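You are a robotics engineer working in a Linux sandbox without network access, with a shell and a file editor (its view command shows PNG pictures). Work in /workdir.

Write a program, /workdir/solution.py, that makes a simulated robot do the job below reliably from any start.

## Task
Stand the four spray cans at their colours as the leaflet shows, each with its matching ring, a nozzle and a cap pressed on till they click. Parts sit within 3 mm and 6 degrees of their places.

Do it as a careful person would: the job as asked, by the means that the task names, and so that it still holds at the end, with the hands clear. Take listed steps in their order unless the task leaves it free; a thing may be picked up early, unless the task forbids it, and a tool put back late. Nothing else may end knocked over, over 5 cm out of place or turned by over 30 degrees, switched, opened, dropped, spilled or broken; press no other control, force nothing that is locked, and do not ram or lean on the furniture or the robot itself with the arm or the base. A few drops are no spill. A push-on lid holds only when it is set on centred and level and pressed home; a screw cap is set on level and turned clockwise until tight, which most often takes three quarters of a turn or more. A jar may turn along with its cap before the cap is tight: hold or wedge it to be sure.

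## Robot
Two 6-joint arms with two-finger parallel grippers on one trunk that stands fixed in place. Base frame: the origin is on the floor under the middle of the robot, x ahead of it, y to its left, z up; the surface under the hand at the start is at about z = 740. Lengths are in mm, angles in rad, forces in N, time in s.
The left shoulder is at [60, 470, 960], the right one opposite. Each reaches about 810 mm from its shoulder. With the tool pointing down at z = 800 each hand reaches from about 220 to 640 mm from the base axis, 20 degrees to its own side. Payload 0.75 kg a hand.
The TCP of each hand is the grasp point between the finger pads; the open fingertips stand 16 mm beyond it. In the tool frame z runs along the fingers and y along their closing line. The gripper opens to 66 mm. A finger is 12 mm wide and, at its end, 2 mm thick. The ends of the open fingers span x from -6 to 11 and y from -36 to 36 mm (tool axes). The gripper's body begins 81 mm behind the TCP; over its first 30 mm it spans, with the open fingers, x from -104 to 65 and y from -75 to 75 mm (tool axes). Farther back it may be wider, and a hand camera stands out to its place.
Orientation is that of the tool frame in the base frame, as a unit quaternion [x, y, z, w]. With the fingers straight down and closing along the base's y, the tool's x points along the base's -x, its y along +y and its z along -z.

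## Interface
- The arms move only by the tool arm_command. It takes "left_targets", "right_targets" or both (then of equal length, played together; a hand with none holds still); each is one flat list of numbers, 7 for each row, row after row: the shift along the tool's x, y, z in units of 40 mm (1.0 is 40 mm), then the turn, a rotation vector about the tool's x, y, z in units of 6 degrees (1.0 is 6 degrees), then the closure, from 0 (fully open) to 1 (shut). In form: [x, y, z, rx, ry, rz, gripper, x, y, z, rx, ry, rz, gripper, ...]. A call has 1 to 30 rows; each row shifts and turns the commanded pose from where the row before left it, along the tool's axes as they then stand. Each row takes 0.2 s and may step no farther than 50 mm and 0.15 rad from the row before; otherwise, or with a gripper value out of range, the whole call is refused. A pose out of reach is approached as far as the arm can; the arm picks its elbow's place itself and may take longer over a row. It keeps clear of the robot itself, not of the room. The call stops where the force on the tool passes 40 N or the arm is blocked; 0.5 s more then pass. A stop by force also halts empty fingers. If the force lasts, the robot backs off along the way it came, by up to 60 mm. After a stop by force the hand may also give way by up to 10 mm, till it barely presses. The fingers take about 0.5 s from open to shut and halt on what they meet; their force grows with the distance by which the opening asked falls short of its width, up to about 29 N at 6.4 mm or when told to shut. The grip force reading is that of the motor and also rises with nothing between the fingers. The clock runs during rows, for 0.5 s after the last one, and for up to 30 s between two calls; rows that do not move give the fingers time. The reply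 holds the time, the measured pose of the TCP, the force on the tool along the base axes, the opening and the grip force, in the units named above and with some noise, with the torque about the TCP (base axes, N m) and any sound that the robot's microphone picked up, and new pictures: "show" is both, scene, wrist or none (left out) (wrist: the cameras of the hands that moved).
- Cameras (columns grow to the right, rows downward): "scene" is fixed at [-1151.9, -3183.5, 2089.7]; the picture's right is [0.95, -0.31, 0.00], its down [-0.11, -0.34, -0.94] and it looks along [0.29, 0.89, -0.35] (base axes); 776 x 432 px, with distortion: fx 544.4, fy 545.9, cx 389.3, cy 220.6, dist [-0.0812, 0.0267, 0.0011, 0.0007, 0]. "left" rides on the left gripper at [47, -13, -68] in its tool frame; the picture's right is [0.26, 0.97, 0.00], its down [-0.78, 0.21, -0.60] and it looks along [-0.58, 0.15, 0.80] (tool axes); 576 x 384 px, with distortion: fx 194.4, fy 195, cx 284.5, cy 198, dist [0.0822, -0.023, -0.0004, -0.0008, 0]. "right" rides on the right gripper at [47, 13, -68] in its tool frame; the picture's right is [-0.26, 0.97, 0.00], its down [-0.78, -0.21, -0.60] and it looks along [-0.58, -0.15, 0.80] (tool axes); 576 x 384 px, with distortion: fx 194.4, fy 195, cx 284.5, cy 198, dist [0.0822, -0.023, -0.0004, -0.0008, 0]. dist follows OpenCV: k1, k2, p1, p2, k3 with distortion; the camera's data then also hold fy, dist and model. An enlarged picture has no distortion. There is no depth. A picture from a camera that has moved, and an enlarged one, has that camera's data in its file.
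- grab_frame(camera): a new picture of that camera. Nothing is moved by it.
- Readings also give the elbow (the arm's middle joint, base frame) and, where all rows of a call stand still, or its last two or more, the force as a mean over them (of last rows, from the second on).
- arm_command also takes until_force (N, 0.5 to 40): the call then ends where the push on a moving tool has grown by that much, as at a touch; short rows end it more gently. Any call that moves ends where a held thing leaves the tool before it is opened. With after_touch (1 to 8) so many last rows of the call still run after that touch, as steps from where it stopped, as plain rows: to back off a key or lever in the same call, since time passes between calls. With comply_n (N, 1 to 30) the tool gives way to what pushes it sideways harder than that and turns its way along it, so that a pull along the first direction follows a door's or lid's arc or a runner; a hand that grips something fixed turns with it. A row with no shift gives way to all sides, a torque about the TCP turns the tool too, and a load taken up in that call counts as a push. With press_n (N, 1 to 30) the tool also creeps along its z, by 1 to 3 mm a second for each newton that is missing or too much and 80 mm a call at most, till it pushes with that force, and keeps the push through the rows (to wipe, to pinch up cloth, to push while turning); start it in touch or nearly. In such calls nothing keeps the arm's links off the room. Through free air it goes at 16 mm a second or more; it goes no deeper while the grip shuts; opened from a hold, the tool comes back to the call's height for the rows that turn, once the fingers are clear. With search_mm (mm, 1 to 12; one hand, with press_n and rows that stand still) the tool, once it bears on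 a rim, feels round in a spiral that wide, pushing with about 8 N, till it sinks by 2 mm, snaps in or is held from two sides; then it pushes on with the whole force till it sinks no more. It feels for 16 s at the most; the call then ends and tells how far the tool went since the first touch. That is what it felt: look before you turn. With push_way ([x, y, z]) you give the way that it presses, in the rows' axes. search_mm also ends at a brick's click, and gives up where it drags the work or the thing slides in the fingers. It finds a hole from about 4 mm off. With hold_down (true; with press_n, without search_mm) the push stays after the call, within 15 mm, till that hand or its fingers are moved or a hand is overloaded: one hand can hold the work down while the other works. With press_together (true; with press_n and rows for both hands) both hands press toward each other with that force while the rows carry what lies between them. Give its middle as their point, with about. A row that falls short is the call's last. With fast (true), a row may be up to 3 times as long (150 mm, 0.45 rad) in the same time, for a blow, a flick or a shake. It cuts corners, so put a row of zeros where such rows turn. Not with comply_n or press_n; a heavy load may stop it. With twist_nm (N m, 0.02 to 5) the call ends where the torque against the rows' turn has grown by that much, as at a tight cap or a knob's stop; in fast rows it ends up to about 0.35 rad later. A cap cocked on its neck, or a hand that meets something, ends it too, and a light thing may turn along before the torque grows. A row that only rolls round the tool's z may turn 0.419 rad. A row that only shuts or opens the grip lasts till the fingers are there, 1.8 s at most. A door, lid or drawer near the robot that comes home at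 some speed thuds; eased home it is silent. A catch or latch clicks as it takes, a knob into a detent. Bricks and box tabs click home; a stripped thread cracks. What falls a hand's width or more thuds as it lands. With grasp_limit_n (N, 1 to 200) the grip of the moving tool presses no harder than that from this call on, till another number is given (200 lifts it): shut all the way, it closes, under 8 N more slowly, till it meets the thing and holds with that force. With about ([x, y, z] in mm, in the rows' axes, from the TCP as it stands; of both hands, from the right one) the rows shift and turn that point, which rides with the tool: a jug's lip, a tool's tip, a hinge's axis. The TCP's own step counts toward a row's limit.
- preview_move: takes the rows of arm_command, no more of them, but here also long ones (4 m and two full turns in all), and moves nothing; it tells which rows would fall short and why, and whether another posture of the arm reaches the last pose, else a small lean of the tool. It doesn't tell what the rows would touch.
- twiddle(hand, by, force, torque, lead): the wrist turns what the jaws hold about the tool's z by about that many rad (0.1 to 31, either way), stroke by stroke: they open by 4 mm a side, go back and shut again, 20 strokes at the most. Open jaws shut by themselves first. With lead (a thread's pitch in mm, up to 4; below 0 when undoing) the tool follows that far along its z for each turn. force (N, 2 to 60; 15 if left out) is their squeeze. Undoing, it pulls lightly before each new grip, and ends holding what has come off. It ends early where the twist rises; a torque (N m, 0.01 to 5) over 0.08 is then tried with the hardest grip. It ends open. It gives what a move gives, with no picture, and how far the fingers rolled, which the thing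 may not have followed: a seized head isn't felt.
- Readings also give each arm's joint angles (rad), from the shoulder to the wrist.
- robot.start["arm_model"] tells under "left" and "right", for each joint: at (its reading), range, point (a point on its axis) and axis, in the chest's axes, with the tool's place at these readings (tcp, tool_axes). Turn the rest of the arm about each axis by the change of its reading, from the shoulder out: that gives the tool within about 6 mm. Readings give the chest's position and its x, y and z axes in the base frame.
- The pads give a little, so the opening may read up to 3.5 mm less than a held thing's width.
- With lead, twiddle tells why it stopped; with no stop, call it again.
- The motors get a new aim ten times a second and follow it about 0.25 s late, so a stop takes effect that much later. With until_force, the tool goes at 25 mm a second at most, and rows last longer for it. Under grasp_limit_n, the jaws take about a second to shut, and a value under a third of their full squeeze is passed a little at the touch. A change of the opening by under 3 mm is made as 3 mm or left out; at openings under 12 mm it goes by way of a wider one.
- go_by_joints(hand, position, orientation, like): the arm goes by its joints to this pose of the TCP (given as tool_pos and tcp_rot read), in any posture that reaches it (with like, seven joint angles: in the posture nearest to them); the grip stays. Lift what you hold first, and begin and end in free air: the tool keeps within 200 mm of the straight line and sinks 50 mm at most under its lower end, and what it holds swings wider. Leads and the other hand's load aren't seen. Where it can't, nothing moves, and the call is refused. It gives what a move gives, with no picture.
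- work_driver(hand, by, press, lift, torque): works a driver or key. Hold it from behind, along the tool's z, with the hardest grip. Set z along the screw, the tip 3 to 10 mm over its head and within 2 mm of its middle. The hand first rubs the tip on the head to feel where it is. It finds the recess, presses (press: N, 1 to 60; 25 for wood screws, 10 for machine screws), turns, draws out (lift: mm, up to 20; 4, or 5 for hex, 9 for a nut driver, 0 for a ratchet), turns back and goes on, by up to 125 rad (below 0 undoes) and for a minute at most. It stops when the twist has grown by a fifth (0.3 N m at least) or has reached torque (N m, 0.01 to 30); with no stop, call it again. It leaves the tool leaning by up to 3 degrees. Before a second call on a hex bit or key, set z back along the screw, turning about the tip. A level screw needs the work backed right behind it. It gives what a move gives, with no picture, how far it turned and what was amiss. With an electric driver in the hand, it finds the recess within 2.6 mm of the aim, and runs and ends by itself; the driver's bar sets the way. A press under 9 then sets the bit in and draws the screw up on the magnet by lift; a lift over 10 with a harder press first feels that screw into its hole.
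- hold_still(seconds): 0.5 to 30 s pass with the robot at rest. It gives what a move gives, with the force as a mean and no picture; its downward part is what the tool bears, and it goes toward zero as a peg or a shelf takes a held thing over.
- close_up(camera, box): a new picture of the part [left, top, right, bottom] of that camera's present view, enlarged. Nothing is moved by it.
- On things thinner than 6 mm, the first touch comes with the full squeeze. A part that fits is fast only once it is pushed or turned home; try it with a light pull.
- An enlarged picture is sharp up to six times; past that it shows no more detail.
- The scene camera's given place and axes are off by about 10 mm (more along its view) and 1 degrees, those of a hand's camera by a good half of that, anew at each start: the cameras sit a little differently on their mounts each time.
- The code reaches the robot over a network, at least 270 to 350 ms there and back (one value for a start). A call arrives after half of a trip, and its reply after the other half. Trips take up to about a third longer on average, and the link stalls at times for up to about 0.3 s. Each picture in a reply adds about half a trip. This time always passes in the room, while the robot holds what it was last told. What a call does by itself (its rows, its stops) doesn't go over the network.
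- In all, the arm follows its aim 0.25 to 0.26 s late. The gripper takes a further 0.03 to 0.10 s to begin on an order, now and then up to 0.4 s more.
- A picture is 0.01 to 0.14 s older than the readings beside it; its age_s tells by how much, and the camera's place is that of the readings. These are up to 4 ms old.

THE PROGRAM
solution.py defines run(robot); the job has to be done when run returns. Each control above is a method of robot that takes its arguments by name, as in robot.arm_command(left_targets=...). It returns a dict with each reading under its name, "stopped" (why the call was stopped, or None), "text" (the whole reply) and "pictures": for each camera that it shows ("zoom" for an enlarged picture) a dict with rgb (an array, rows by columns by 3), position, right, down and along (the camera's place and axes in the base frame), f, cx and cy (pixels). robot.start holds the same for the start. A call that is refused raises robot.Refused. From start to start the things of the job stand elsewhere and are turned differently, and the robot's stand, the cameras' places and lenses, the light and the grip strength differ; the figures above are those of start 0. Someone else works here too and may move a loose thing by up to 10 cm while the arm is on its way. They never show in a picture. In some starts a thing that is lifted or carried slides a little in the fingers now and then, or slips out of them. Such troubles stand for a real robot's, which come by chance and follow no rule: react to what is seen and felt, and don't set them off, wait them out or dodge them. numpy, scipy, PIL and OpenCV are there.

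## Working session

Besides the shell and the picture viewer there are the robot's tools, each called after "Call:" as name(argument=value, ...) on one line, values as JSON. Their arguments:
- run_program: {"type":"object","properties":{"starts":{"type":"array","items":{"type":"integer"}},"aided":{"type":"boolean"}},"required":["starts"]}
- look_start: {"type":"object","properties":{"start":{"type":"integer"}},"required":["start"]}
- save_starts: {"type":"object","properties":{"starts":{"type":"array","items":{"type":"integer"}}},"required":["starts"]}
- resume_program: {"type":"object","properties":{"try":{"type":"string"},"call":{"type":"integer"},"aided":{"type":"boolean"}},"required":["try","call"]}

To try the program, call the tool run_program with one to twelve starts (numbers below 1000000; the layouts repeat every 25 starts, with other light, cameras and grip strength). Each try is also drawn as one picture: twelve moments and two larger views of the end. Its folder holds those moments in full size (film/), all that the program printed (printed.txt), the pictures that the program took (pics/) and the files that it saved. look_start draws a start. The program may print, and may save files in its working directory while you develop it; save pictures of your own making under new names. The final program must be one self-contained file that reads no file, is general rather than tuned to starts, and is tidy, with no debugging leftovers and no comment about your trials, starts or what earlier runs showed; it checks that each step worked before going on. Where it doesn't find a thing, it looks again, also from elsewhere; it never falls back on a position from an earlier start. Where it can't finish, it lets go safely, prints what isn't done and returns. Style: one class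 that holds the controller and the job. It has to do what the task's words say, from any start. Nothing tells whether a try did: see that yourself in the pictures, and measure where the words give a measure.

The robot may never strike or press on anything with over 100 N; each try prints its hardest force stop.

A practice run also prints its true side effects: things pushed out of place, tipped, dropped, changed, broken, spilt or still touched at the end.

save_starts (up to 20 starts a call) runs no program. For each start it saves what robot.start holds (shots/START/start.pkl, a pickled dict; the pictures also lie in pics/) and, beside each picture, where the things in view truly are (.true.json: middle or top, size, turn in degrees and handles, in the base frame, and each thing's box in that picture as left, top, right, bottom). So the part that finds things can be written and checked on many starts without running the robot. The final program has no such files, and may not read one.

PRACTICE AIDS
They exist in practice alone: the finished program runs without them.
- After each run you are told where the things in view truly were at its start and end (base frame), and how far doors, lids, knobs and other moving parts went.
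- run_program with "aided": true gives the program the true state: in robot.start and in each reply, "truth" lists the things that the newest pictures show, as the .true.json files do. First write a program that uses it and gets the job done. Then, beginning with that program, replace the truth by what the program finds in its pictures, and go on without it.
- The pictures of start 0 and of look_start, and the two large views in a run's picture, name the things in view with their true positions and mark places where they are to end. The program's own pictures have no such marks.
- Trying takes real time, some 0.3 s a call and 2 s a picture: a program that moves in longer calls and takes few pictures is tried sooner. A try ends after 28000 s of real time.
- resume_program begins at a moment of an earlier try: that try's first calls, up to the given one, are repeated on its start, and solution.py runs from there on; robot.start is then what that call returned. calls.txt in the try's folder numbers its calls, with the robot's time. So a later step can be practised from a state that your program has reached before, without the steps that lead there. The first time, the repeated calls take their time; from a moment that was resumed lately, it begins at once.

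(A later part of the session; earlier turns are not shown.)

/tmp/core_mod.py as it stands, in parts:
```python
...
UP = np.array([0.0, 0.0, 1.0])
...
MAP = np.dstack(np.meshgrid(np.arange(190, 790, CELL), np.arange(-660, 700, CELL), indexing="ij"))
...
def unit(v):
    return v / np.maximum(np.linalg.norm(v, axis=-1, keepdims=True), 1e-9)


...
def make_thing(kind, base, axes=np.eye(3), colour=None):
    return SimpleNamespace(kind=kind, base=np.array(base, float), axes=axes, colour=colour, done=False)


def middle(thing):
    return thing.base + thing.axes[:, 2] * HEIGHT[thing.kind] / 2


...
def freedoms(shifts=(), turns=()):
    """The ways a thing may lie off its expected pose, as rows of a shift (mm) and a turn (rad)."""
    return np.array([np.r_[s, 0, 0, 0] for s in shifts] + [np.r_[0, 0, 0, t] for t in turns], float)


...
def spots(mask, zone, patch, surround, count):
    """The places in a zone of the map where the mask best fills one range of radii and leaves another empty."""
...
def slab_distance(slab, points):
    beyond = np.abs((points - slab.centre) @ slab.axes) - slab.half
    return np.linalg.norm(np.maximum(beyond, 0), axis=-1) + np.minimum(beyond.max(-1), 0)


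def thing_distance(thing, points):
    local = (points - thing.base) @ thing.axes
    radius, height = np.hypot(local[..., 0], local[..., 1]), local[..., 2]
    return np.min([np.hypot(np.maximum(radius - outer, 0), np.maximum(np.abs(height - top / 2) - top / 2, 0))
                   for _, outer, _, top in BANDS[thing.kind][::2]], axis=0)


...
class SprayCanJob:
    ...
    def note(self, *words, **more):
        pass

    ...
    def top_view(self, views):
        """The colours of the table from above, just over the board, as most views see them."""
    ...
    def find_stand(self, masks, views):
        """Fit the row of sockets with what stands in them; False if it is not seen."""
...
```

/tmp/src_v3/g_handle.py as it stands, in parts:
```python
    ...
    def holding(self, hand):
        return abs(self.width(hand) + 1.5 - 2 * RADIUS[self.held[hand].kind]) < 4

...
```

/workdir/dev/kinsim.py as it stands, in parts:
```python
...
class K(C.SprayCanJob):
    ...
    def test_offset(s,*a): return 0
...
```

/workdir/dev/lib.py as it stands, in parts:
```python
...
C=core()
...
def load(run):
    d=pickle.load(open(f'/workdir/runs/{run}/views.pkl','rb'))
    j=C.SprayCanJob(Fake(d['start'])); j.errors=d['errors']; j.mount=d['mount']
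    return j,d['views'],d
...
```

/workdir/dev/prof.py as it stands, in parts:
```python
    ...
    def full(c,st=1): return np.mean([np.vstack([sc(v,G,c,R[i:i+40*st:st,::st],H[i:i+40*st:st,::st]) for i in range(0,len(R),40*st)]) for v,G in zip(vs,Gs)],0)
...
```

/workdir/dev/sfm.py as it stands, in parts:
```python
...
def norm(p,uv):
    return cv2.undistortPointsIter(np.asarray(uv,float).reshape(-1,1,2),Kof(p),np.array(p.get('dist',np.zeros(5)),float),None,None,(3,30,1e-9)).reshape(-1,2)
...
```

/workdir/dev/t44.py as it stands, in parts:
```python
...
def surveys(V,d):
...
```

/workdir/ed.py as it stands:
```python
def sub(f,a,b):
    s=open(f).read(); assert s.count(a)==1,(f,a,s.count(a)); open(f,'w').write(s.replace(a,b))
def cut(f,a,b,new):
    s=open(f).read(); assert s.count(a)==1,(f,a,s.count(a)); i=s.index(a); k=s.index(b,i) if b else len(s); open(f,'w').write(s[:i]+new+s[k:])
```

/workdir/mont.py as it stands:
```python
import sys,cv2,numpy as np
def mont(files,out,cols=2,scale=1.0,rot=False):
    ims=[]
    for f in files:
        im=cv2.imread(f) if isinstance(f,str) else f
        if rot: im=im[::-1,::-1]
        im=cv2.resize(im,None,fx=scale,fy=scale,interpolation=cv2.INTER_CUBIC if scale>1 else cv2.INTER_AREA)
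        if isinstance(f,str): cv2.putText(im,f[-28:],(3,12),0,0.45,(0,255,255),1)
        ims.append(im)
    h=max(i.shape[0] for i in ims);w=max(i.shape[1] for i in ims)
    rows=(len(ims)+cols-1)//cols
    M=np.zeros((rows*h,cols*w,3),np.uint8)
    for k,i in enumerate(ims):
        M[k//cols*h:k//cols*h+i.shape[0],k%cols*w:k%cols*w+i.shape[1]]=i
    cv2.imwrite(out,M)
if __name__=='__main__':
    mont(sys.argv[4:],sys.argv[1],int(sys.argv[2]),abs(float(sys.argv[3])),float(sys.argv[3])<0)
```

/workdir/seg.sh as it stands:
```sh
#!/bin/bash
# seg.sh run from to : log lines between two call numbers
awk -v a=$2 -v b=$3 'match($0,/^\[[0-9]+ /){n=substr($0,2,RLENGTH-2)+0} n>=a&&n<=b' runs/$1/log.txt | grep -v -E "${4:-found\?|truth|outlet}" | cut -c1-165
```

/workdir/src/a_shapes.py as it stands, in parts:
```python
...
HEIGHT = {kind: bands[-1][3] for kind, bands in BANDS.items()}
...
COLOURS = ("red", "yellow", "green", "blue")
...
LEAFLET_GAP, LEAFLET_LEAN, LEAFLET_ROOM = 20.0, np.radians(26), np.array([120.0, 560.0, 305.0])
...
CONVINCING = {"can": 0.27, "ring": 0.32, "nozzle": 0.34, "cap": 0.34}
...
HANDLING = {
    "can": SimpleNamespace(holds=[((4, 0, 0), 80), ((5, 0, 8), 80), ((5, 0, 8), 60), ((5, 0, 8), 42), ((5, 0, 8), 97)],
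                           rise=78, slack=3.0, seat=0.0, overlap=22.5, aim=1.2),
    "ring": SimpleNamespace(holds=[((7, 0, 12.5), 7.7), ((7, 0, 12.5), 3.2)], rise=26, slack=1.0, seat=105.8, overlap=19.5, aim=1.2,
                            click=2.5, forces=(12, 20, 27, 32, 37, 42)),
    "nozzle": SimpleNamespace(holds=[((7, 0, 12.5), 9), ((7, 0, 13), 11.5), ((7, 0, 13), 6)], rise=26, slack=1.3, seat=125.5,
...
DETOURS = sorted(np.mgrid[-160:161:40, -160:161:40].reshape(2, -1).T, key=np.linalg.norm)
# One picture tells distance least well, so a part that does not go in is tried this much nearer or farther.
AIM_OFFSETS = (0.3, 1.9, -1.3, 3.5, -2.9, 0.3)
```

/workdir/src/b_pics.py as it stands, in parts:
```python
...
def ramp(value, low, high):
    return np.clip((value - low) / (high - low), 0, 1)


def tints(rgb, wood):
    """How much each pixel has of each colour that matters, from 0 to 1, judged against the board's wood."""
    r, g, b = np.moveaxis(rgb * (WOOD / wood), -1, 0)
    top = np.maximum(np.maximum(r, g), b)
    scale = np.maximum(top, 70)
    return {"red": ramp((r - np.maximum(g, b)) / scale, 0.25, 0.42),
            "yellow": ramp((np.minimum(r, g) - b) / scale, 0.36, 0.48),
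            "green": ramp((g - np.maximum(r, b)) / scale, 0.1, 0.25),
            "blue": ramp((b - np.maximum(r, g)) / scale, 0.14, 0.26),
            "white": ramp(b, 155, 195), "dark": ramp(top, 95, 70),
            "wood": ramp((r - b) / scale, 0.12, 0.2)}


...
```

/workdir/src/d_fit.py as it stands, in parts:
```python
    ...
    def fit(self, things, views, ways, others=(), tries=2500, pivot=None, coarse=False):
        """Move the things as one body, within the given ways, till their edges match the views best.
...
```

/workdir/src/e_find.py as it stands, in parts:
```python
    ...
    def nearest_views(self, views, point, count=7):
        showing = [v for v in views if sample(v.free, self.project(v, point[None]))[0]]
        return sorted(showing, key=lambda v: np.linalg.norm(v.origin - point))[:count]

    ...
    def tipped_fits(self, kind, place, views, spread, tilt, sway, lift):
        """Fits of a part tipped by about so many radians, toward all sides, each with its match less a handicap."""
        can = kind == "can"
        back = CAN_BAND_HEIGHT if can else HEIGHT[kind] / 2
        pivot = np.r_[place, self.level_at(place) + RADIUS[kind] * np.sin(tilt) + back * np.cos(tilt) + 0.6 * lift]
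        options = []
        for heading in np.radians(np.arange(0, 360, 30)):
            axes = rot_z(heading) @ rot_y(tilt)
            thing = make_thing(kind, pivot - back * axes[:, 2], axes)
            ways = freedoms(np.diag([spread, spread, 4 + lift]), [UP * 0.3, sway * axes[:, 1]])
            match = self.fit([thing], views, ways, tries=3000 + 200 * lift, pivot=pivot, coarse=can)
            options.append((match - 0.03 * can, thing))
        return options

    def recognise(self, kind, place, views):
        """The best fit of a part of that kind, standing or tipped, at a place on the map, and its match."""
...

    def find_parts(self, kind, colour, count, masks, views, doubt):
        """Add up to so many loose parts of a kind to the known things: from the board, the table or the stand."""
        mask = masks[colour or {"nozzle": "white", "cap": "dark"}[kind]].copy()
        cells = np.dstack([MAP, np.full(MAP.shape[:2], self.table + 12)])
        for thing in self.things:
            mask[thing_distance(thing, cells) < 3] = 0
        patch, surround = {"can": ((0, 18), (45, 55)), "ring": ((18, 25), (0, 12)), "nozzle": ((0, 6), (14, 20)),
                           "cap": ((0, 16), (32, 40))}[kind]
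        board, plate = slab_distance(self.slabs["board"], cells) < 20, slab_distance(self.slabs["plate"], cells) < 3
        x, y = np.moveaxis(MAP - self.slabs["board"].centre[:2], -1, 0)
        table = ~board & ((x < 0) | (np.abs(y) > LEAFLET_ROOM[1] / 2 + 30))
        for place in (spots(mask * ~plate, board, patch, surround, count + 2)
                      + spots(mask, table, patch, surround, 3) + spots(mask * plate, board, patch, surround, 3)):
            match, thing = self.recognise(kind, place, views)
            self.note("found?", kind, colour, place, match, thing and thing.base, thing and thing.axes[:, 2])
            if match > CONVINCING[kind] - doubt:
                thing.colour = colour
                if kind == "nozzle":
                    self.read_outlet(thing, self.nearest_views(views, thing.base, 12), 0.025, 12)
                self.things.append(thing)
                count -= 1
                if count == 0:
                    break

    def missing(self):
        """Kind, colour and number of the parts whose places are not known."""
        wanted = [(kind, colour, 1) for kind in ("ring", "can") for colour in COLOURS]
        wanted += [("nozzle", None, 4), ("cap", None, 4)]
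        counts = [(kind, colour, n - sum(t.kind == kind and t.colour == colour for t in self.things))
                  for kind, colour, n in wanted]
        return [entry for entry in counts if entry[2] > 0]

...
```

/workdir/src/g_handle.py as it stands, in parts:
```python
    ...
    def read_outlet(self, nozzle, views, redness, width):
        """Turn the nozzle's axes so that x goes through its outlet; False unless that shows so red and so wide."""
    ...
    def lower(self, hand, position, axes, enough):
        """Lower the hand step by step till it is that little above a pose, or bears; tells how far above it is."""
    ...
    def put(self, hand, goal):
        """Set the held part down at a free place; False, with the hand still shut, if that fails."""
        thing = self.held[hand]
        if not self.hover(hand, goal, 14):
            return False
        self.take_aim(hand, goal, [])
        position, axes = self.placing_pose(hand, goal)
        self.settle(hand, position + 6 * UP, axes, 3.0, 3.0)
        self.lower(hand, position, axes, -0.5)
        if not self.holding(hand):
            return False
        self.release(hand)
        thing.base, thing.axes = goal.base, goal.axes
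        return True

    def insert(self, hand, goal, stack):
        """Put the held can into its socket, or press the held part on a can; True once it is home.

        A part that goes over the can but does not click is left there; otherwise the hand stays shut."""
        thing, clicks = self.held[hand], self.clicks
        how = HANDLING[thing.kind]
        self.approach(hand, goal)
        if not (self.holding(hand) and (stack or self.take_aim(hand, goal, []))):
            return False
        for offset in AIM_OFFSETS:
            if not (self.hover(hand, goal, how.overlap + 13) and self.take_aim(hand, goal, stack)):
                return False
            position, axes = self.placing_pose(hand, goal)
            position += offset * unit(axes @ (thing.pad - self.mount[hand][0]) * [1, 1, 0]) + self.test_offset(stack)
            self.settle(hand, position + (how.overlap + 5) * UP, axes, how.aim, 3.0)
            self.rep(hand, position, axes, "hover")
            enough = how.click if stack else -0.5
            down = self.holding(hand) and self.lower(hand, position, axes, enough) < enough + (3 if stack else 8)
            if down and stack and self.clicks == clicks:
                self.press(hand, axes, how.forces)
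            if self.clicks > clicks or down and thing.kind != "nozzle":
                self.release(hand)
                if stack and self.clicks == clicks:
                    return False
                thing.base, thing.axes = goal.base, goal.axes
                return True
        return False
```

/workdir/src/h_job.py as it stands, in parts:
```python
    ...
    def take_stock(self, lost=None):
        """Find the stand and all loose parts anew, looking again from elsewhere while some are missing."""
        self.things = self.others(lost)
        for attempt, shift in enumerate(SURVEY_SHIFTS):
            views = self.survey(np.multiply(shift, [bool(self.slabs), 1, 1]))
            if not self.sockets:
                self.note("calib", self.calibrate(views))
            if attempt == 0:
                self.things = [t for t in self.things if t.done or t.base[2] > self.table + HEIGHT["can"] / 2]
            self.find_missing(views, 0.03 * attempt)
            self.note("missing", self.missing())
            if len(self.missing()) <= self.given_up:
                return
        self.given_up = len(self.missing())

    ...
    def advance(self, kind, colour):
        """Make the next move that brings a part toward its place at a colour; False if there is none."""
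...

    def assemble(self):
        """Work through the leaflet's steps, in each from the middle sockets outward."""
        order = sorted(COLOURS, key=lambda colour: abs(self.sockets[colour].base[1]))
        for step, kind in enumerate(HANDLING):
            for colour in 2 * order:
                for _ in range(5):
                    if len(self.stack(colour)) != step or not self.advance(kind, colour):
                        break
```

```bash
cd /workdir && for r in runs/0{18,21,23}_*; do awk '/PLAN/{last=($NF=="False"); k=$4} /^  lower/{z=$0} /delivered True/&&last{sub(/.*t[0-9.]+ . \[/,"",z); sub(/\].*/,"",z); n=split(z,a," "); printf "%s:%s ",substr(k,1,1),a[3]}' $r/log.txt; done; echo; ./seg.sh 023_start15 64 200 "found\?|outlet|truth|at part|gripped|pick held" | cut -c1-130 | head -90
```

```text
c:-0.15 c:-0.54 r:-0.64 n:-1.04 c:-0.99 c:-1.09 c:-0.4 c:1.37 c:0.86 c:0.9 c:0.45 c:0. c:0.27 n:0.45 c:1.32 c:-0.62 n:0.09 c:0.42 c:0.17 c:0.57 c:-0.43 c:0.28 n:0.14 c:0.76 c:1.11 c:-0.74 c:1.13 n:1.64 c:13.18 c:0.34 n:0.8 n:0.7 n:0.34 n:1.84 n:2.14 n:2.19 c:1.88 c:0.95 n:-0.36 n:0.99 c:-0.67 
[64 t78] calib 0.52 
[64 t78] stand [0.59, 0.06] 
   ODD black safety cap [398.0, -406.0, 759.0] tilt 15 found 13
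   ODD black safety cap [497.0, -398.0, 761.0] tilt 22 found 20
[64 t78] missing [] 
[64 t78] PLAN can yellow 0.79 left 80 25 310 0 [472.25 350.57 748.05] [446.54  38.04 756.16] [0. 0. 1.] True 
[68 t116] locate socket 1.0 [0.66 1.07 0.76] [0. 0. 1.] v30
[73 t124] locate can 0.79 [0.28 0.33 0.31] [0. 0. 1.] v31
[84 t148] held can 0.59 0.53 [-0.2   0.14  0.89] [0. 0. 1.] v32
[89 t156] held can 0.63 0.57 [ 0.1  -0.02  0.  ] [-0.  0.  1.] v33
hover 90 t159.0 l [-0.26  0.08 26.64] [-0.05  0.1   0.1 ] F [0.5, -0.4, -1.8] w 51.2 29.8
  lower 91 t160.9 l [ 0.19 -0.17 18.76] [-0.02 -0.07  0.06] F [-0.7, 0.3, -1.2] w 51.2 30.2
  lower 92 t162.8 l [-0.78 -0.01 11.56] [-0.01 -0.04  0.07] F [-3.5, 3.4, -3.0] w 51.2 30.4
  lower 93 t164.6 l [-0.45  0.53  3.38] [0.1  0.03 0.16] F [-1.7, 1.0, -3.0] w 51.2 30.3
  lower 94 t166.5 l [-0.11 -0.61  0.06] [-0.16 -0.13 -0.28] F [-1.2, 1.3, 0.5] w 51.2 30.2
  lower 95 t168.3 l [-0.   -0.62  0.08] [-0.24 -0.2  -0.02] F [1.0, -2.4, 4.0] w 51.2 29.2
  lower 96 t170.2 l [ 0.09 -0.81  0.27] [-0.26 -0.19  0.08] F [-0.3, 0.2, 0.7] w 51.2 30.2
[99 t177] delivered True 
[100 t177] locate can 0.75 [-0.05 -0.41  0.79] [0. 0. 1.] v34
[100 t177] seated [-0.05 -0.41  0.79] 
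[100 t177] PLAN can green 6.67 left 80 25 320 0 [497.9  270.42 748.  ] [446.3  -41.96 756.16] [0. 0. 1.] True 
[103 t183] locate socket 0.92 [0.36 0.94 0.81] [0. 0. 1.] v35
[108 t191] locate can 0.8 [0.29 0.29 0.23] [0. 0. 1.] v36
[122 t220] held can 0.59 0.53 [-0.51  0.4   1.09] [-0.01  0.01  1.  ] v37
[126 t226] held can 0.62 0.57 [ 0.14 -0.21 -0.01] [0. 0. 1.] v38
hover 128 t230.9 l [-0.34 -0.12 28.  ] [ 0.   -0.15  0.08] F [4.6, -6.8, -0.3] w 51.0 29.8
  lower 129 t232.8 l [-1.16  1.5  22.2 ] [ 0.13  0.01 -0.12] F [-0.2, 0.3, -1.9] w 51.0 29.8
  lower 130 t234.7 l [ 0.05 -0.36 19.99] [-0.4  -0.32  0.07] F [-4.5, 5.8, -3.0] w 51.0 29.6
  lower 131 t236.5 l [ 0.07 -0.35 19.59] [-0.32 -0.24 -0.04] F [-7.9, 9.4, -2.1] w 51.0 30.0
  lower 132 t238.4 l [ 0.74 -0.99 19.88] [-0.65 -0.3   0.03] F [0.4, 0.1, 0.7] w 51.0 29.8
[134 t240] held can 0.61 0.56 [ 0.51  0.08 -0.3 ] [ 0.01 -0.01  1.  ] v39
hover 135 t243.2 l [ 0.06  0.06 28.5 ] [-0.04  0.03  0.07] F [1.6, -1.3, -2.2] w 51.0 29.8
  lower 136 t245.2 l [-0.75  1.66 21.82] [0.25 0.14 0.22] F [-5.6, 7.2, -3.0] w 51.0 29.7
  lower 137 t247.1 l [ 0.85 -1.21 20.8 ] [-0.57 -0.33  0.08] F [-4.1, 4.0, 1.6] w 51.0 29.1
  lower 138 t248.9 l [ 0.26 -0.59 19.72] [-0.28 -0.35  0.07] F [-2.7, 3.7, 1.0] w 51.0 29.8
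  lower 139 t250.8 l [ 0.67 -0.49 19.52] [-0.27 -0.38 -0.08] F [-5.0, 4.1, -1.9] w 51.0 29.8
  lower 140 t252.6 l [-0.27 -0.09 13.4 ] [-0.18 -0.01 -0.1 ] F [-1.2, 2.5, -2.4] w 51.0 30.5
  lower 141 t254.4 l [-0.39 -0.2   9.02] [-0.2  -0.03 -0.17] F [-1.6, 1.9, -3.0] w 51.0 30.1
  lower 142 t256.3 l [-0.33 -0.13  4.04] [-0.11 -0.16  0.27] F [-3.2, 4.0, -2.4] w 51.0 30.2
  lower 143 t258.3 l [ 0.23 -1.05  0.73] [-0.25 -0.23  0.1 ] F [1.3, -0.8, 0.4] w 51.0 30.0
  lower 144 t260.1 l [ 0.33 -1.06  0.62] [-0.35 -0.17  0.07] F [4.6, -3.3, 4.7] w 51.0 30.3
  lower 145 t262.0 l [-0.15 -0.74  0.93] [-0.12 -0.05 -0.02] F [-1.4, 1.3, -1.9] w 51.0 30.0
[148 t268] delivered True 
[149 t268] locate can 0.76 [-0.35  0.22  0.83] [0. 0. 1.] v40
[149 t268] seated [-0.35  0.22  0.83] 
[149 t268] PLAN can red 0.06 left 80 5 320 0 [296.86 242.6  747.77] [446.78 118.04 756.16] [0. 0. 1.] True 
[153 t276] locate socket 0.88 [1.26 0.77 1.03] [0. 0. 1.] v41
[158 t285] locate can 0.76 [0.3  0.21 0.42] [0. 0. 1.] v42
[166 t301] held can 0.61 0.56 [ 0.42 -0.08  0.68] [ 0.01 -0.    1.  ] v43
[171 t311] held can 0.72 0.67 [ 0.08 -0.12 -0.04] [0. 0. 1.] v44
hover 172 t313.2 l [-0.36  0.33 27.16] [0.01 0.12 0.2 ] F [1.8, -1.0, -2.5] w 51.0 30.1
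  lower 173 t315.1 l [-0.46  1.21 20.98] [ 0.17  0.15 -0.08] F [-5.2, 5.2, -3.9] w 51.0 30.1
  lower 174 t316.9 l [-0.01 -0.22 19.06] [-0.27 -0.11  0.  ] F [-4.9, 4.6, 2.6] w 51.0 29.6
  lower 175 t318.8 l [ 0.18 -0.42 18.96] [-0.22 -0.27 -0.09] F [-1.2, 0.7, 7.3] w 51.0 29.6
  lower 176 t320.7 l [ 0.17 -0.42 18.86] [-0.38 -0.31 -0.1 ] F [-5.9, 4.4, 5.5] w 51.0 29.8
[178 t323] held can 0.72 0.66 [ 0.65 -0.17 -0.07] [ 0.01 -0.01  1.  ] v45
hover 180 t327.4 l [ 0.6  -0.06 27.61] [-0.07  0.09 -0.06] F [2.0, -2.1, -2.0] w 51.0 29.7
  lower 181 t329.3 l [ 0.58  0.71 21.94] [ 0.01  0.03 -0.08] F [1.3, -0.8, -1.4] w 51.0 29.9
  lower 182 t331.2 l [-0.35  0.01 19.43] [-0.05 -0.06 -0.09] F [-1.9, 0.1, 1.9] w 51.0 29.8
  lower 183 t333.0 l [ 0.04 -0.5  19.62] [-0.36 -0.14 -0.1 ] F [-3.0, 3.9, 4.9] w 51.0 30.4
  lower 184 t334.9 l [ 0.03 -0.6  19.52] [-0.27 -0.2  -0.15] F [-0.6, 0.5, 7.5] w 51.0 30.3
[186 t337] held can 0.72 0.67 [ 1.13 -0.09 -0.14] [ 0.01 -0.01  1.  ] v46
hover 189 t343.6 l [ 0.51 -0.72 27.35] [ 0.   -0.03  0.02] F [1.3, -2.1, -2.4] w 51.0 30.5
  lower 190 t345.4 l [-0.92  0.37 20.06] [ 0.05  0.08 -0.02] F [-4.4, 3.5, -3.8] w 51.0 29.3
  lower 191 t347.2 l [-0.28 -0.17 14.36] [-0.24 -0.14  0.05] F [-5.0, 2.9, -3.1] w 51.0 29.8
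  lower 192 t349.0 l [ 0.3  -0.2   9.67] [-0.09 -0.1   0.04] F [-3.1, 2.4, -2.6] w 51.0 30.3
  lower 193 t350.9 l [0.26 0.08 2.66] [-0.03  0.01 -0.08] F [2.6, -3.3, -1.9] w 51.0 29.8
  lower 194 t352.8 l [ 0.62 -0.36  0.07] [-0.44 -0.42  0.  ] F [0.4, -1.5, 3.7] w 51.0 29.9
  lower 195 t354.6 l [ 0.75 -0.54  0.18] [-0.16 -0.19  0.01] F [2.4, -2.1, 0.0] w 51.0 30.5
  lower 196 t356.5 l [ 0.83 -0.45  0.07] [-0.26 -0.13 -0.09] F [-3.0, 2.9, 0.6] w 51.0 29.9
[199 t363] delivered True 
[200 t363] locate can 0.7 [0.12 0.37 1.03] [0. 0. 1.] v47
[200 t363] seated [0.12 0.37 1.03] 
[200 t363] PLAN can blue 6.36 left 80 5 340 0 [356.62 366.29 747.88] [260.   180.   746.16] [0. 0. 1.] False 
```

```bash
cd /workdir && python3 - <<'E'
from ed import *
f='src/b_pics.py'
sub(f,'''    scale = np.maximum(top, 70)
''','''    scale = np.maximum(top, 70)
    least = np.minimum(np.minimum(r, g), b)
    around = cv2.medianBlur(np.minimum(least, 255).astype(np.uint8), 25)
''')
sub(f,'''"white": ramp(b, 155, 195),''','''"white": ramp(least / np.maximum(around, 90), 1.1, 1.3),''')
E
cat > dev/t45.py <<'E'
from lib import *
from t44 import surveys
for run in sys.argv[1:]:
    j,V,d=load(run)
    for S in surveys(V,d)[:4]:
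        m=j.top_view(S)['white']
        radius = np.hypot(*np.mgrid[-30:31, -30:31]) * 2
        i,o=radius<=6,(radius>=14)&(radius<=20)
        M=cv2.filter2D(m.astype(np.float32),-1,i/i.sum()-o/o.sum())
        T={(t['name'],tuple(t['centre'])) for v in S for t in v.truth}
        N=[np.array(p) for n,p in T if 'nozzle' in n and p[2]<800]
        sc=[M[np.linalg.norm(C.MAP-p[:2],axis=2)<8].max() for p in N]
        for n,p in T:
            if 'board' in n: b=np.array(p)
            elif 'nozzle' in n or 'ring' in n or 'spray' in n: M[np.linalg.norm(C.MAP-p[:2],axis=2)<(20 if 'nozzle' in n else 30)]=0
        Z=M*(np.abs(C.MAP-b[:2])<[160,350]).all(2)
        print(run,S[0].call,np.sort(sc),'other %.2f'%Z.max(),C.MAP[np.unravel_index(Z.argmax(),Z.shape)]-b[:2])
E
cd dev && (python3 t45.py 023_start4 023_start21 018_start10 018_start11 018_start13 021_start3 > /tmp/a.txt 2>&1 & python3 t45.py 023_start15 023_start6 021_start14 022_start17 022_start9 >/tmp/b.txt 2>&1; wait; cat /tmp/a.txt /tmp/b.txt)
```

```text
Traceback (most recent call last):
  File "/workdir/dev/t45.py", line 16, in <module>
    Z=M*(np.abs(C.MAP-b[:2])<[160,350]).all(2)
                      ^
NameError: name 'b' is not defined
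023_start15 4 [0.95 0.99 1.   1.  ] other 0.95 [ 142. -244.]
023_start15 277 [0.97 0.99 1.   1.  ] other 0.96 [ 142. -242.]
023_start15 494 [0.99 0.99 1.   1.  ] other 0.94 [ 144. -242.]
023_start15 690 [0.98 0.99 1.   1.  ] other 0.97 [ 144. -242.]
023_start6 4 [0.81 0.9  1.   1.  ] other 0.95 [  42. -178.]
023_start6 272 [0.77 0.96 1.   1.  ] other 0.98 [  44. -180.]
023_start6 349 [0.83 0.97 1.   1.  ] other 0.97 [  44. -182.]
023_start6 657 [0.99 1.   1.  ] other 0.93 [  44. -180.]
021_start14 4 [1. 1. 1. 1.] other 0.89 [ 150. -240.]
021_start14 121 [0.99 1.   1.   1.  ] other 0.88 [ 148. -240.]
021_start14 199 [1. 1. 1. 1.] other 0.89 [ 152. -280.]
022_start17 4 [1. 1. 1. 1.] other 0.74 [ 131. -134.]
022_start17 298 [1. 1. 1. 1.] other 0.77 [ 131. -160.]
022_start9 4 [0.99 1.   1.   1.  ] other 0.93 [ 152. -270.]
022_start9 250 [1. 1. 1. 1.] other 0.86 [144. 146.]
```

```bash
cd /workdir && python3 - <<'E'
from ed import *
f='src/b_pics.py'
sub(f,'''"white": ramp(least / np.maximum(around, 90), 1.1, 1.3), ''','''"white": ramp(least / np.maximum(around, 90), 1.1, 1.3) * ramp(least / scale, 0.72, 0.84),
            ''')
sub('dev/t45.py',"        Z=M*","        b=np.r_[j.sockets['red'].base+j.sockets['blue'].base]/2-[80,0,0]\n        Z=M*")
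sub('dev/t45.py',"        m=j.top_view(S)['white']","        mm=j.top_view(S); m=mm['white']; j.find_stand(mm,S)")
E
cd dev && (python3 t45.py 023_start4 023_start21 018_start10 018_start11 018_start13 021_start3 > /tmp/a.txt 2>&1 & python3 t45.py 023_start15 023_start6 021_start14 022_start17 022_start9 >/tmp/b.txt 2>&1; wait; cat /tmp/a.txt /tmp/b.txt)
```

```text
023_start4 4 [0.99 1.   1.   1.  ] other 0.57 [-95.88 329.69]
023_start4 282 [0.99 1.   1.   1.  ] other 0.78 [138.04 -79.88]
023_start4 581 [1. 1. 1. 1.] other 0.69 [140.37 -84.09]
023_start4 680 [1. 1. 1. 1.] other 0.66 [144.71 -86.25]
023_start21 4 [0.68 0.96 1.   1.  ] other 0.22 [149.4  -66.77]
023_start21 185 [0.97 0.99 1.   1.  ] other 0.60 [148.32 125.65]
023_start21 349 [0.98 0.99 0.99 1.  ] other 0.78 [145.94  86.25]
023_start21 530 [0.98 0.98 0.99 1.  ] other 0.59 [ 147.35 -119.69]
018_start10 4 [0.92 0.94 1.   1.  ] other 0.20 [152.75 -96.69]
018_start10 238 [0.9  0.97 0.99 1.  ] other 0.72 [ 136.73 -138.84]
018_start11 4 [0.8  0.85 0.89 0.89] other 0.94 [ 142.54 -144.39]
018_start13 4 [1. 1. 1. 1.] other 0.21 [146.93 -67.4 ]
021_start3 4 [1. 1. 1. 1.] other 0.62 [ 147.83 -152.  ]
023_start15 4 [0.95 0.99 1.   1.  ] other 0.21 [ 149.58 -244.04]
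023_start15 277 [0.97 0.99 1.   1.  ] other 0.69 [146.21 -83.49]
023_start15 494 [0.98 0.99 1.   1.  ] other 0.83 [146.49 -83.54]
023_start15 690 [0.97 0.99 1.   1.  ] other 0.63 [ 140.  -105.4]
023_start6 4 [0.83 0.9  1.   1.  ] other 0.23 [153.   169.47]
023_start6 272 [0.78 0.98 1.   1.  ] other 0.86 [142.33 -13.09]
023_start6 349 [0.83 0.97 1.   1.  ] other 0.82 [142.63  -9.14]
023_start6 657 [1. 1. 1.] other 0.83 [ 140.83 -139.08]
021_start14 4 [1. 1. 1. 1.] other 0.39 [106.18 236.11]
021_start14 121 [1. 1. 1. 1.] other 0.32 [ 146.6  -112.15]
021_start14 199 [1. 1. 1. 1.] other 0.43 [ 146.27 -110.09]
022_start17 4 [1. 1. 1. 1.] other 0.14 [ 143.25 -146.61]
022_start17 298 [1. 1. 1. 1.] other 0.17 [ 145.32 -142.57]
022_start9 4 [1. 1. 1. 1.] other 0.58 [ 150.96 -266.5 ]
022_start9 250 [1. 1. 1. 1.] other 0.38 [144.85 -84.51]
```

```bash
cd /workdir && python3 - <<'E'
from ed import *
f='src/e_find.py'
cut(f,'    def find_parts(','    def missing(','''    def candidates(self, kind, colour, count, masks, views):
        """Fits of a kind of part where the map suggests one, on the board, the table or the stand, and on the cans."""
        mask = masks[colour or {"nozzle": "white", "cap": "dark"}[kind]].copy()
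        cells = np.dstack([MAP, np.full(MAP.shape[:2], self.table + 12)])
        for thing in self.things:
            mask[thing_distance(thing, cells) < 3] = 0
        patch, surround = {"can": ((0, 18), (45, 55)), "ring": ((18, 25), (0, 12)), "nozzle": ((0, 6), (14, 20)),
                           "cap": ((0, 16), (32, 40))}[kind]
        board, plate = slab_distance(self.slabs["board"], cells) < 12, slab_distance(self.slabs["plate"], cells) < 3
        x, y = np.moveaxis(MAP - self.slabs["board"].centre[:2], -1, 0)
        table = ~board & ((x < 0) | (np.abs(y) > LEAFLET_ROOM[1] / 2 + 30))
        for place in (spots(mask * ~plate, board, patch, surround, count + 2)
                      + spots(mask, table, patch, surround, 3) + spots(mask * plate, board, patch, surround, 3)):
            yield self.recognise(kind, place, views)
        for stack in map(self.stack, [colour] if colour else COLOURS):
            if 0 < len(stack) == list(HANDLING).index(kind):
                thing = make_thing(kind, stack[0].base + (HANDLING[kind].seat + HANDLING[kind].click / 2) * UP)
                match = self.fit([thing], self.nearest_views(views, thing.base), freedoms(np.diag([2, 2, 3])), stack)
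                yield match * (match > 0.34), thing

    def find_parts(self, kind, colour, count, masks, views, doubt):
        """Add so many loose parts of a kind to the known things: those that match best, if well enough."""
        options = []
        for match, thing in self.candidates(kind, colour, count, masks, views):
            self.note("found?", kind, colour, match, thing and thing.base, thing and thing.axes[:, 2])
            if match > CONVINCING[kind] - doubt and all(thing_distance(t, middle(thing)) > 4 for _, t in options):
                options.append((match, thing))
            if sum(match > CONVINCING[kind] + 0.12 for match, _ in options) == count:
                break
        for _, thing in sorted(options, key=lambda option: -option[0])[:count]:
            thing.colour = colour
            if kind == "nozzle":
                self.read_outlet(thing, self.nearest_views(views, thing.base, 12), 0.025, 12)
            self.things.append(thing)

''')
sub(f,'options.append((match - 0.03 * can, thing))','options.append((match - 0.03, thing))')
f='src/h_job.py'
sub(f,'''[t for t in self.things if t.done or t.base[2] > self.table + HEIGHT["can"] / 2]''','''[t for t in self.things if t.done]''')
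cut(f,'    def assemble(self):',None,'''    def assemble(self):
        """Work through the leaflet's steps, in each from the middle sockets outward and then again for what is left."""
        order = sorted(COLOURS, key=lambda colour: abs(self.sockets[colour].base[1]))
        for step, kind in enumerate(HANDLING):
            for again in range(3):
                waiting = [colour for colour in order if len(self.stack(colour)) == step]
                if waiting and again:
                    self.take_stock()
                for colour in waiting:
                    for _ in range(6):
                        if len(self.stack(colour)) > step or not self.advance(kind, colour):
                            break
''')
f='src/g_handle.py'
sub(f,'''        self.lower(hand, position, axes, -0.5)
        if not self.holding(hand):
            return False
''','''        if self.lower(hand, position, axes, -0.5) > 5 or not self.holding(hand):
            return False
''')
sub(f,'''            if self.clicks > clicks or down and thing.kind != "nozzle":''','''            if down and (self.clicks > clicks or thing.kind != "nozzle"):''')
sub(f,'''        for offset in AIM_OFFSETS:''','''        for farther, aside in AIM_OFFSETS:''')
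sub(f,'''            position += offset * unit(axes @ (thing.pad - self.mount[hand][0]) * [1, 1, 0]) + self.test_offset(stack)
''','''            away = unit(axes @ (thing.pad - self.mount[hand][0]) * [1, 1, 0])
            position += farther * away + aside * np.cross(UP, away)
''')
sub('src/a_shapes.py','''# One picture tells distance least well, so a part that does not go in is tried this much nearer or farther.
AIM_OFFSETS = (0.3, 1.9, -1.3, 3.5, -2.9, 0.3)''','''# A part that does not go in is tried this much farther from the camera, which tells distance least well, and aside.
AIM_OFFSETS = ((0.3, 0), (1.9, 0), (-1.3, 0), (0.3, 1.5), (0.3, -1.5), (3.5, 0), (-2.9, 0), (0.3, 0))''')
E
sed -n '/def make_move/,/def advance/p' src/h_job.py; ./seg.sh 023_start6 395 560 "found\?|outlet|at part|gripped|pick held|lower" | cut -c1-130 | head -60
```

```text
    def make_move(self, move, colour):
        """Take a part to the move's goal, which is the place of a colour if one is given.

        False if things are no longer known to be where they are thought to be."""
        hand, thing, goal = move.hand, move.thing, move.goal
        stack = self.stack(colour) if colour else []
        self.take_turn(hand)
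        if colour and not stack:
            socket = self.sockets[colour]
            if not (self.go(hand, socket.base + 75 * UP, self.grasp_pose(goal, move.grasp, move.heading)[1])
                    and self.locate(hand, socket)):
                return False
            goal.base = socket.base
        outcome = self.pick(move)
        self.note("pick", outcome)
        origin = make_thing(thing.kind, thing.base, thing.axes)
        if outcome == "missed":
            self.failed_grasps.append(self.grasp_pose(thing, move.grasp, move.heading))
            return self.locate(hand, thing)
        if outcome != "held":
            return outcome == "turned"
        arrived = self.insert(hand, goal, stack) if colour else self.put(hand, goal)
        self.note("delivered", arrived)
        self.tell(thing.colour or thing.kind)
        if self.held[hand]:
            if not self.put(hand, origin):
                self.set_down(hand)
            return False
        if arrived and colour and (stack or self.seated(hand, thing, self.sockets[colour])):
            thing.done = colour
            return True
        return arrived and not colour or self.locate(hand, thing)

    def advance(self, kind, colour):
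[409 t734] stand [0.38, 0.02, 0.3] 
   ODD black safety cap [440.0, -356.0, 759.0] tilt 15 found 15
[409 t734] missing [] 
[409 t734] PLAN ring green 6.06 left 7.7 25 340 0 [392.31   3.31 756.26] [449.92   3.56 859.63] [0. 0. 1.] True 
[414 t773] locate ring 0.7 [ 0.36 -0.46 -1.22] [0. 0. 1.] v115
[425 t796] held ring 0.68 0.63 [ 0.11  1.37 -0.11] [-0.01 -0.01  1.  ] v116
[426 t796] target 0.62 [1.32 0.51 0.56] v117
hover 428 t800.9 l [ 0.46  0.33 25.81] [-0.21 -0.19 -0.03] F [-0.1, -1.3, 0.3] w 49.8 32.0
  press 12 432 t807.9 l [-0.7  0.2 -1.5] [0.19 0.09 0.09] F [2.2, -2.2, 5.5] w 49.8 31.9
  press 20 433 t809.3 l [-0.24  0.01 -1.63] [-0.01  0.17  0.08] F [-2.5, 4.2, 12.3] w 49.8 31.4
  press 27 434 t810.8 l [-0.22  0.02 -1.73] [-0.01  0.17  0.08] F [-2.1, 2.2, 17.2] w 49.8 31.5
  press 32 435 t812.2 l [-0.25  0.16 -1.91] [ 0.15 -0.02  0.14] F [1.5, -2.1, 20.6] w 49.8 32.5
   ! 436 arm_command ['heard: snap']
  press 37 436 t813.7 l [-0.26  0.44 -2.9 ] [0.22 0.07 0.04] F [1.5, -2.3, 21.4] w 49.8 31.5
[439 t819] delivered True 
   truth green spray can [451.0, 10.0, 823.0] tilt 0 yaw 138.0
   truth green colour ring [451.0, 10.0, 870.0] tilt 0 yaw -60.0
[439 t819] PLAN ring blue 5.99 right 7.7 25 60 0 [334.63  86.38 746.18] [449.57 -75.83 859.38] [0. 0. 1.] True 
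[444 t829] locate ring 0.79 [ 1.99  0.66 -2.75] [0. 0. 1.] v118
[462 t872] held ring 0.72 0.66 [-1.02  0.37 -2.6 ] [-0.04  0.04  1.  ] v119
[463 t872] target 0.67 [0.24 0.36 0.75] v120
hover 464 t875.1 r [-0.51 -0.69 23.61] [-0.13 -0.01 -0.04] F [-1.4, -1.8, -2.1] w 50.8 32.2
  press 12 468 t882.1 r [-0.1  -0.92 -0.21] [-0.13 -0.26  0.29] F [0.1, -0.5, 6.2] w 50.8 32.4
  press 20 469 t883.5 r [ 0.1  -1.32 -0.49] [-0.27 -0.33  0.47] F [2.0, 1.9, 11.9] w 50.8 32.1
  press 27 470 t885.0 r [-0.07 -1.84 -0.87] [-0.58 -0.26  0.6 ] F [-1.0, -1.9, 15.4] w 50.8 31.7
  press 32 471 t886.4 r [-0.02 -1.13 -0.84] [-0.78 -0.5   0.74] F [-3.5, -3.1, 18.1] w 50.8 32.1
  press 37 472 t887.9 r [-0.21 -1.15 -0.93] [-1.   -0.36  0.84] F [-3.9, -4.3, 22.6] w 50.8 32.0
  press 42 473 t889.3 r [-0.1  -0.76 -1.04] [-1.   -0.36  0.83] F [-4.5, -6.8, 25.0] w 50.8 31.5
[476 t895] delivered False 
   truth blue spray can [450.0, -70.0, 823.0] tilt 0 yaw -151.0
   truth blue colour ring [450.0, -70.0, 871.0] tilt 0 yaw -100.0
[477 t895] locate ring 0.8 [-0.77  0.76  0.16] [0. 0. 1.] v121
[477 t895] PLAN ring blue 5.63 right 7.7 15 60 0 [449.81 -75.66 861.43] [449.82 -75.47 860.12] [0. 0. 1.] True 
[482 t902] locate ring 0.81 [-0.03  0.    0.09] [0. 0. 1.] v122
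[489 t915] held ring 0.75 0.69 [-0.02  0.64  0.2 ] [ 0.01 -0.01  1.  ] v123
[490 t915] target 0.69 [-0.53  0.32 -0.17] v124
hover 491 t918.4 r [-0.02 -0.57 24.07] [-0.06  0.22  0.16] F [-4.5, -3.9, -2.1] w 50.8 31.8
  press 12 495 t925.5 r [ 0.09  0.11 -0.29] [ 0.13 -0.17 -0.23] F [2.2, 1.2, 10.3] w 50.8 31.9
  press 20 496 t926.9 r [-0.11 -0.11 -0.4 ] [-0.02 -0.26  0.16] F [-1.3, -1.5, 10.7] w 50.8 31.7
  press 27 497 t928.4 r [-0.04 -0.23 -0.53] [ 0.24 -0.    0.21] F [-2.1, -0.8, 16.3] w 50.8 31.9
  press 32 498 t929.8 r [-0.04 -0.02 -0.54] [0.24 0.   0.2 ] F [-1.7, -2.1, 18.7] w 50.8 32.0
   ! 499 arm_command ['heard: snap']
  press 37 499 t931.2 r [ 0.06 -0.43 -1.82] [0.09 0.05 0.2 ] F [3.4, 4.1, 24.5] w 50.8 31.9
[502 t936] delivered True 
   truth blue spray can [450.0, -70.0, 823.0] tilt 0 yaw -150.0
   truth blue colour ring [450.0, -70.0, 870.0] tilt 0 yaw -101.0
[502 t936] PLAN ring yellow 6.03 left 7.7 15 350 0 [334.66 169.27 745.29] [450.69  83.3  860.37] [0. 0. 1.] True 
[507 t944] locate ring 0.81 [-0.01 -0.42  0.28] [0. 0. 1.] v125
[527 t988] held ring 0.68 0.63 [ 0.27  1.68 -0.78] [-0.01 -0.02  1.  ] v126
[528 t988] target 0.6 [-0.26  0.48  0.32] v127
hover 529 t991.4 l [ 0.05  0.89 24.68] [0.19 0.21 0.1 ] F [-2.9, 4.2, -1.4] w 49.5 31.9
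  press 12 533 t998.4 l [-0.3   0.43 -1.33] [ 0.22  0.1  -0.01] F [2.7, -3.3, 5.9] w 49.5 31.2
  press 20 534 t999.8 l [ 0.15  0.45 -1.59] [0.06 0.03 0.09] F [1.0, -0.8, 11.7] w 49.5 31.2
  press 27 535 t1001.2 l [ 0.26  0.69 -1.73] [ 0.02 -0.06  0.22] F [3.1, -1.7, 18.6] w 49.5 31.7
  press 32 536 t1002.7 l [ 0.06  0.79 -1.83] [0.07 0.04 0.1 ] F [-1.1, 0.7, 19.3] w 49.5 32.3
   ! 537 arm_command ['heard: snap']
  press 37 537 t1004.1 l [ 0.46  0.54 -2.86] [0.08 0.02 0.01] F [3.3, -1.7, 22.8] w 49.5 32.0
[540 t1010] delivered True 
   truth yellow spray can [449.0, 90.0, 823.0] tilt 0 yaw -114.0
   truth yellow colour ring [449.0, 90.0, 870.0] tilt 0 yaw -119.0
```

```bash
cd /workdir && ls; ls runs/002_start1 runs/002_start1/pics | head -40; ls start0/pics
```

```text
__pycache__
dev
ed.py
lay.py
mk.sh
mont.py
pics
runs
seg.sh
shots
solution.py
src
start0
sum.sh
runs/002_start1:
pics

runs/002_start1/pics:
000_left.json
000_left.png
000_right.json
000_right.png
000_scene.json
000_scene.png
000_left.json
000_left.png
000_right.json
000_right.png
000_scene.json
000_scene.png
```

```bash
cd /workdir && ls pics runs/004_start0 runs/004_start0/pics | head -60
```

```text
pics:

runs/004_start0:
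calls.txt
film
film.png
log.pkl
pics
printed.txt
solution.py

runs/004_start0/pics:
000_left.json
000_left.png
000_right.json
000_right.png
000_scene.json
000_scene.png
002_right.json
002_right.png
003_zoom.json
003_zoom.png
004_right.json
004_right.png
006_zoom.json
006_zoom.png
007_right.json
007_right.png
008_zoom.json
008_zoom.png
009_right.json
009_right.png
011_zoom.json
011_zoom.png
021_zoom.json
021_zoom.png
```

View /workdir/start0/pics/000_scene.png

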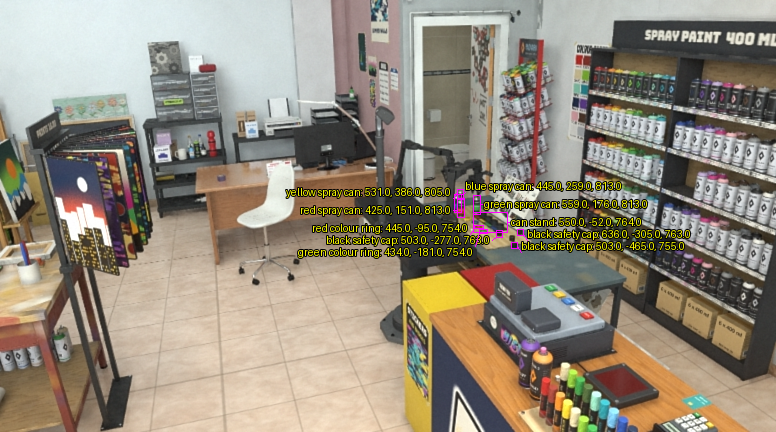

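```bash
cd /workdir && python3 mont.py /tmp/m.png 2 1 runs/004_start0/pics/*_zoom.png && ls runs/005_start0/pics runs/006_start0/pics | grep zoom.png | head
```

```text
003_zoom.png
005_zoom.png
006_zoom.png
007_zoom.png
008_zoom.png
009_zoom.png
010_zoom.png
014_zoom.png
017_zoom.png
022_zoom.png
```

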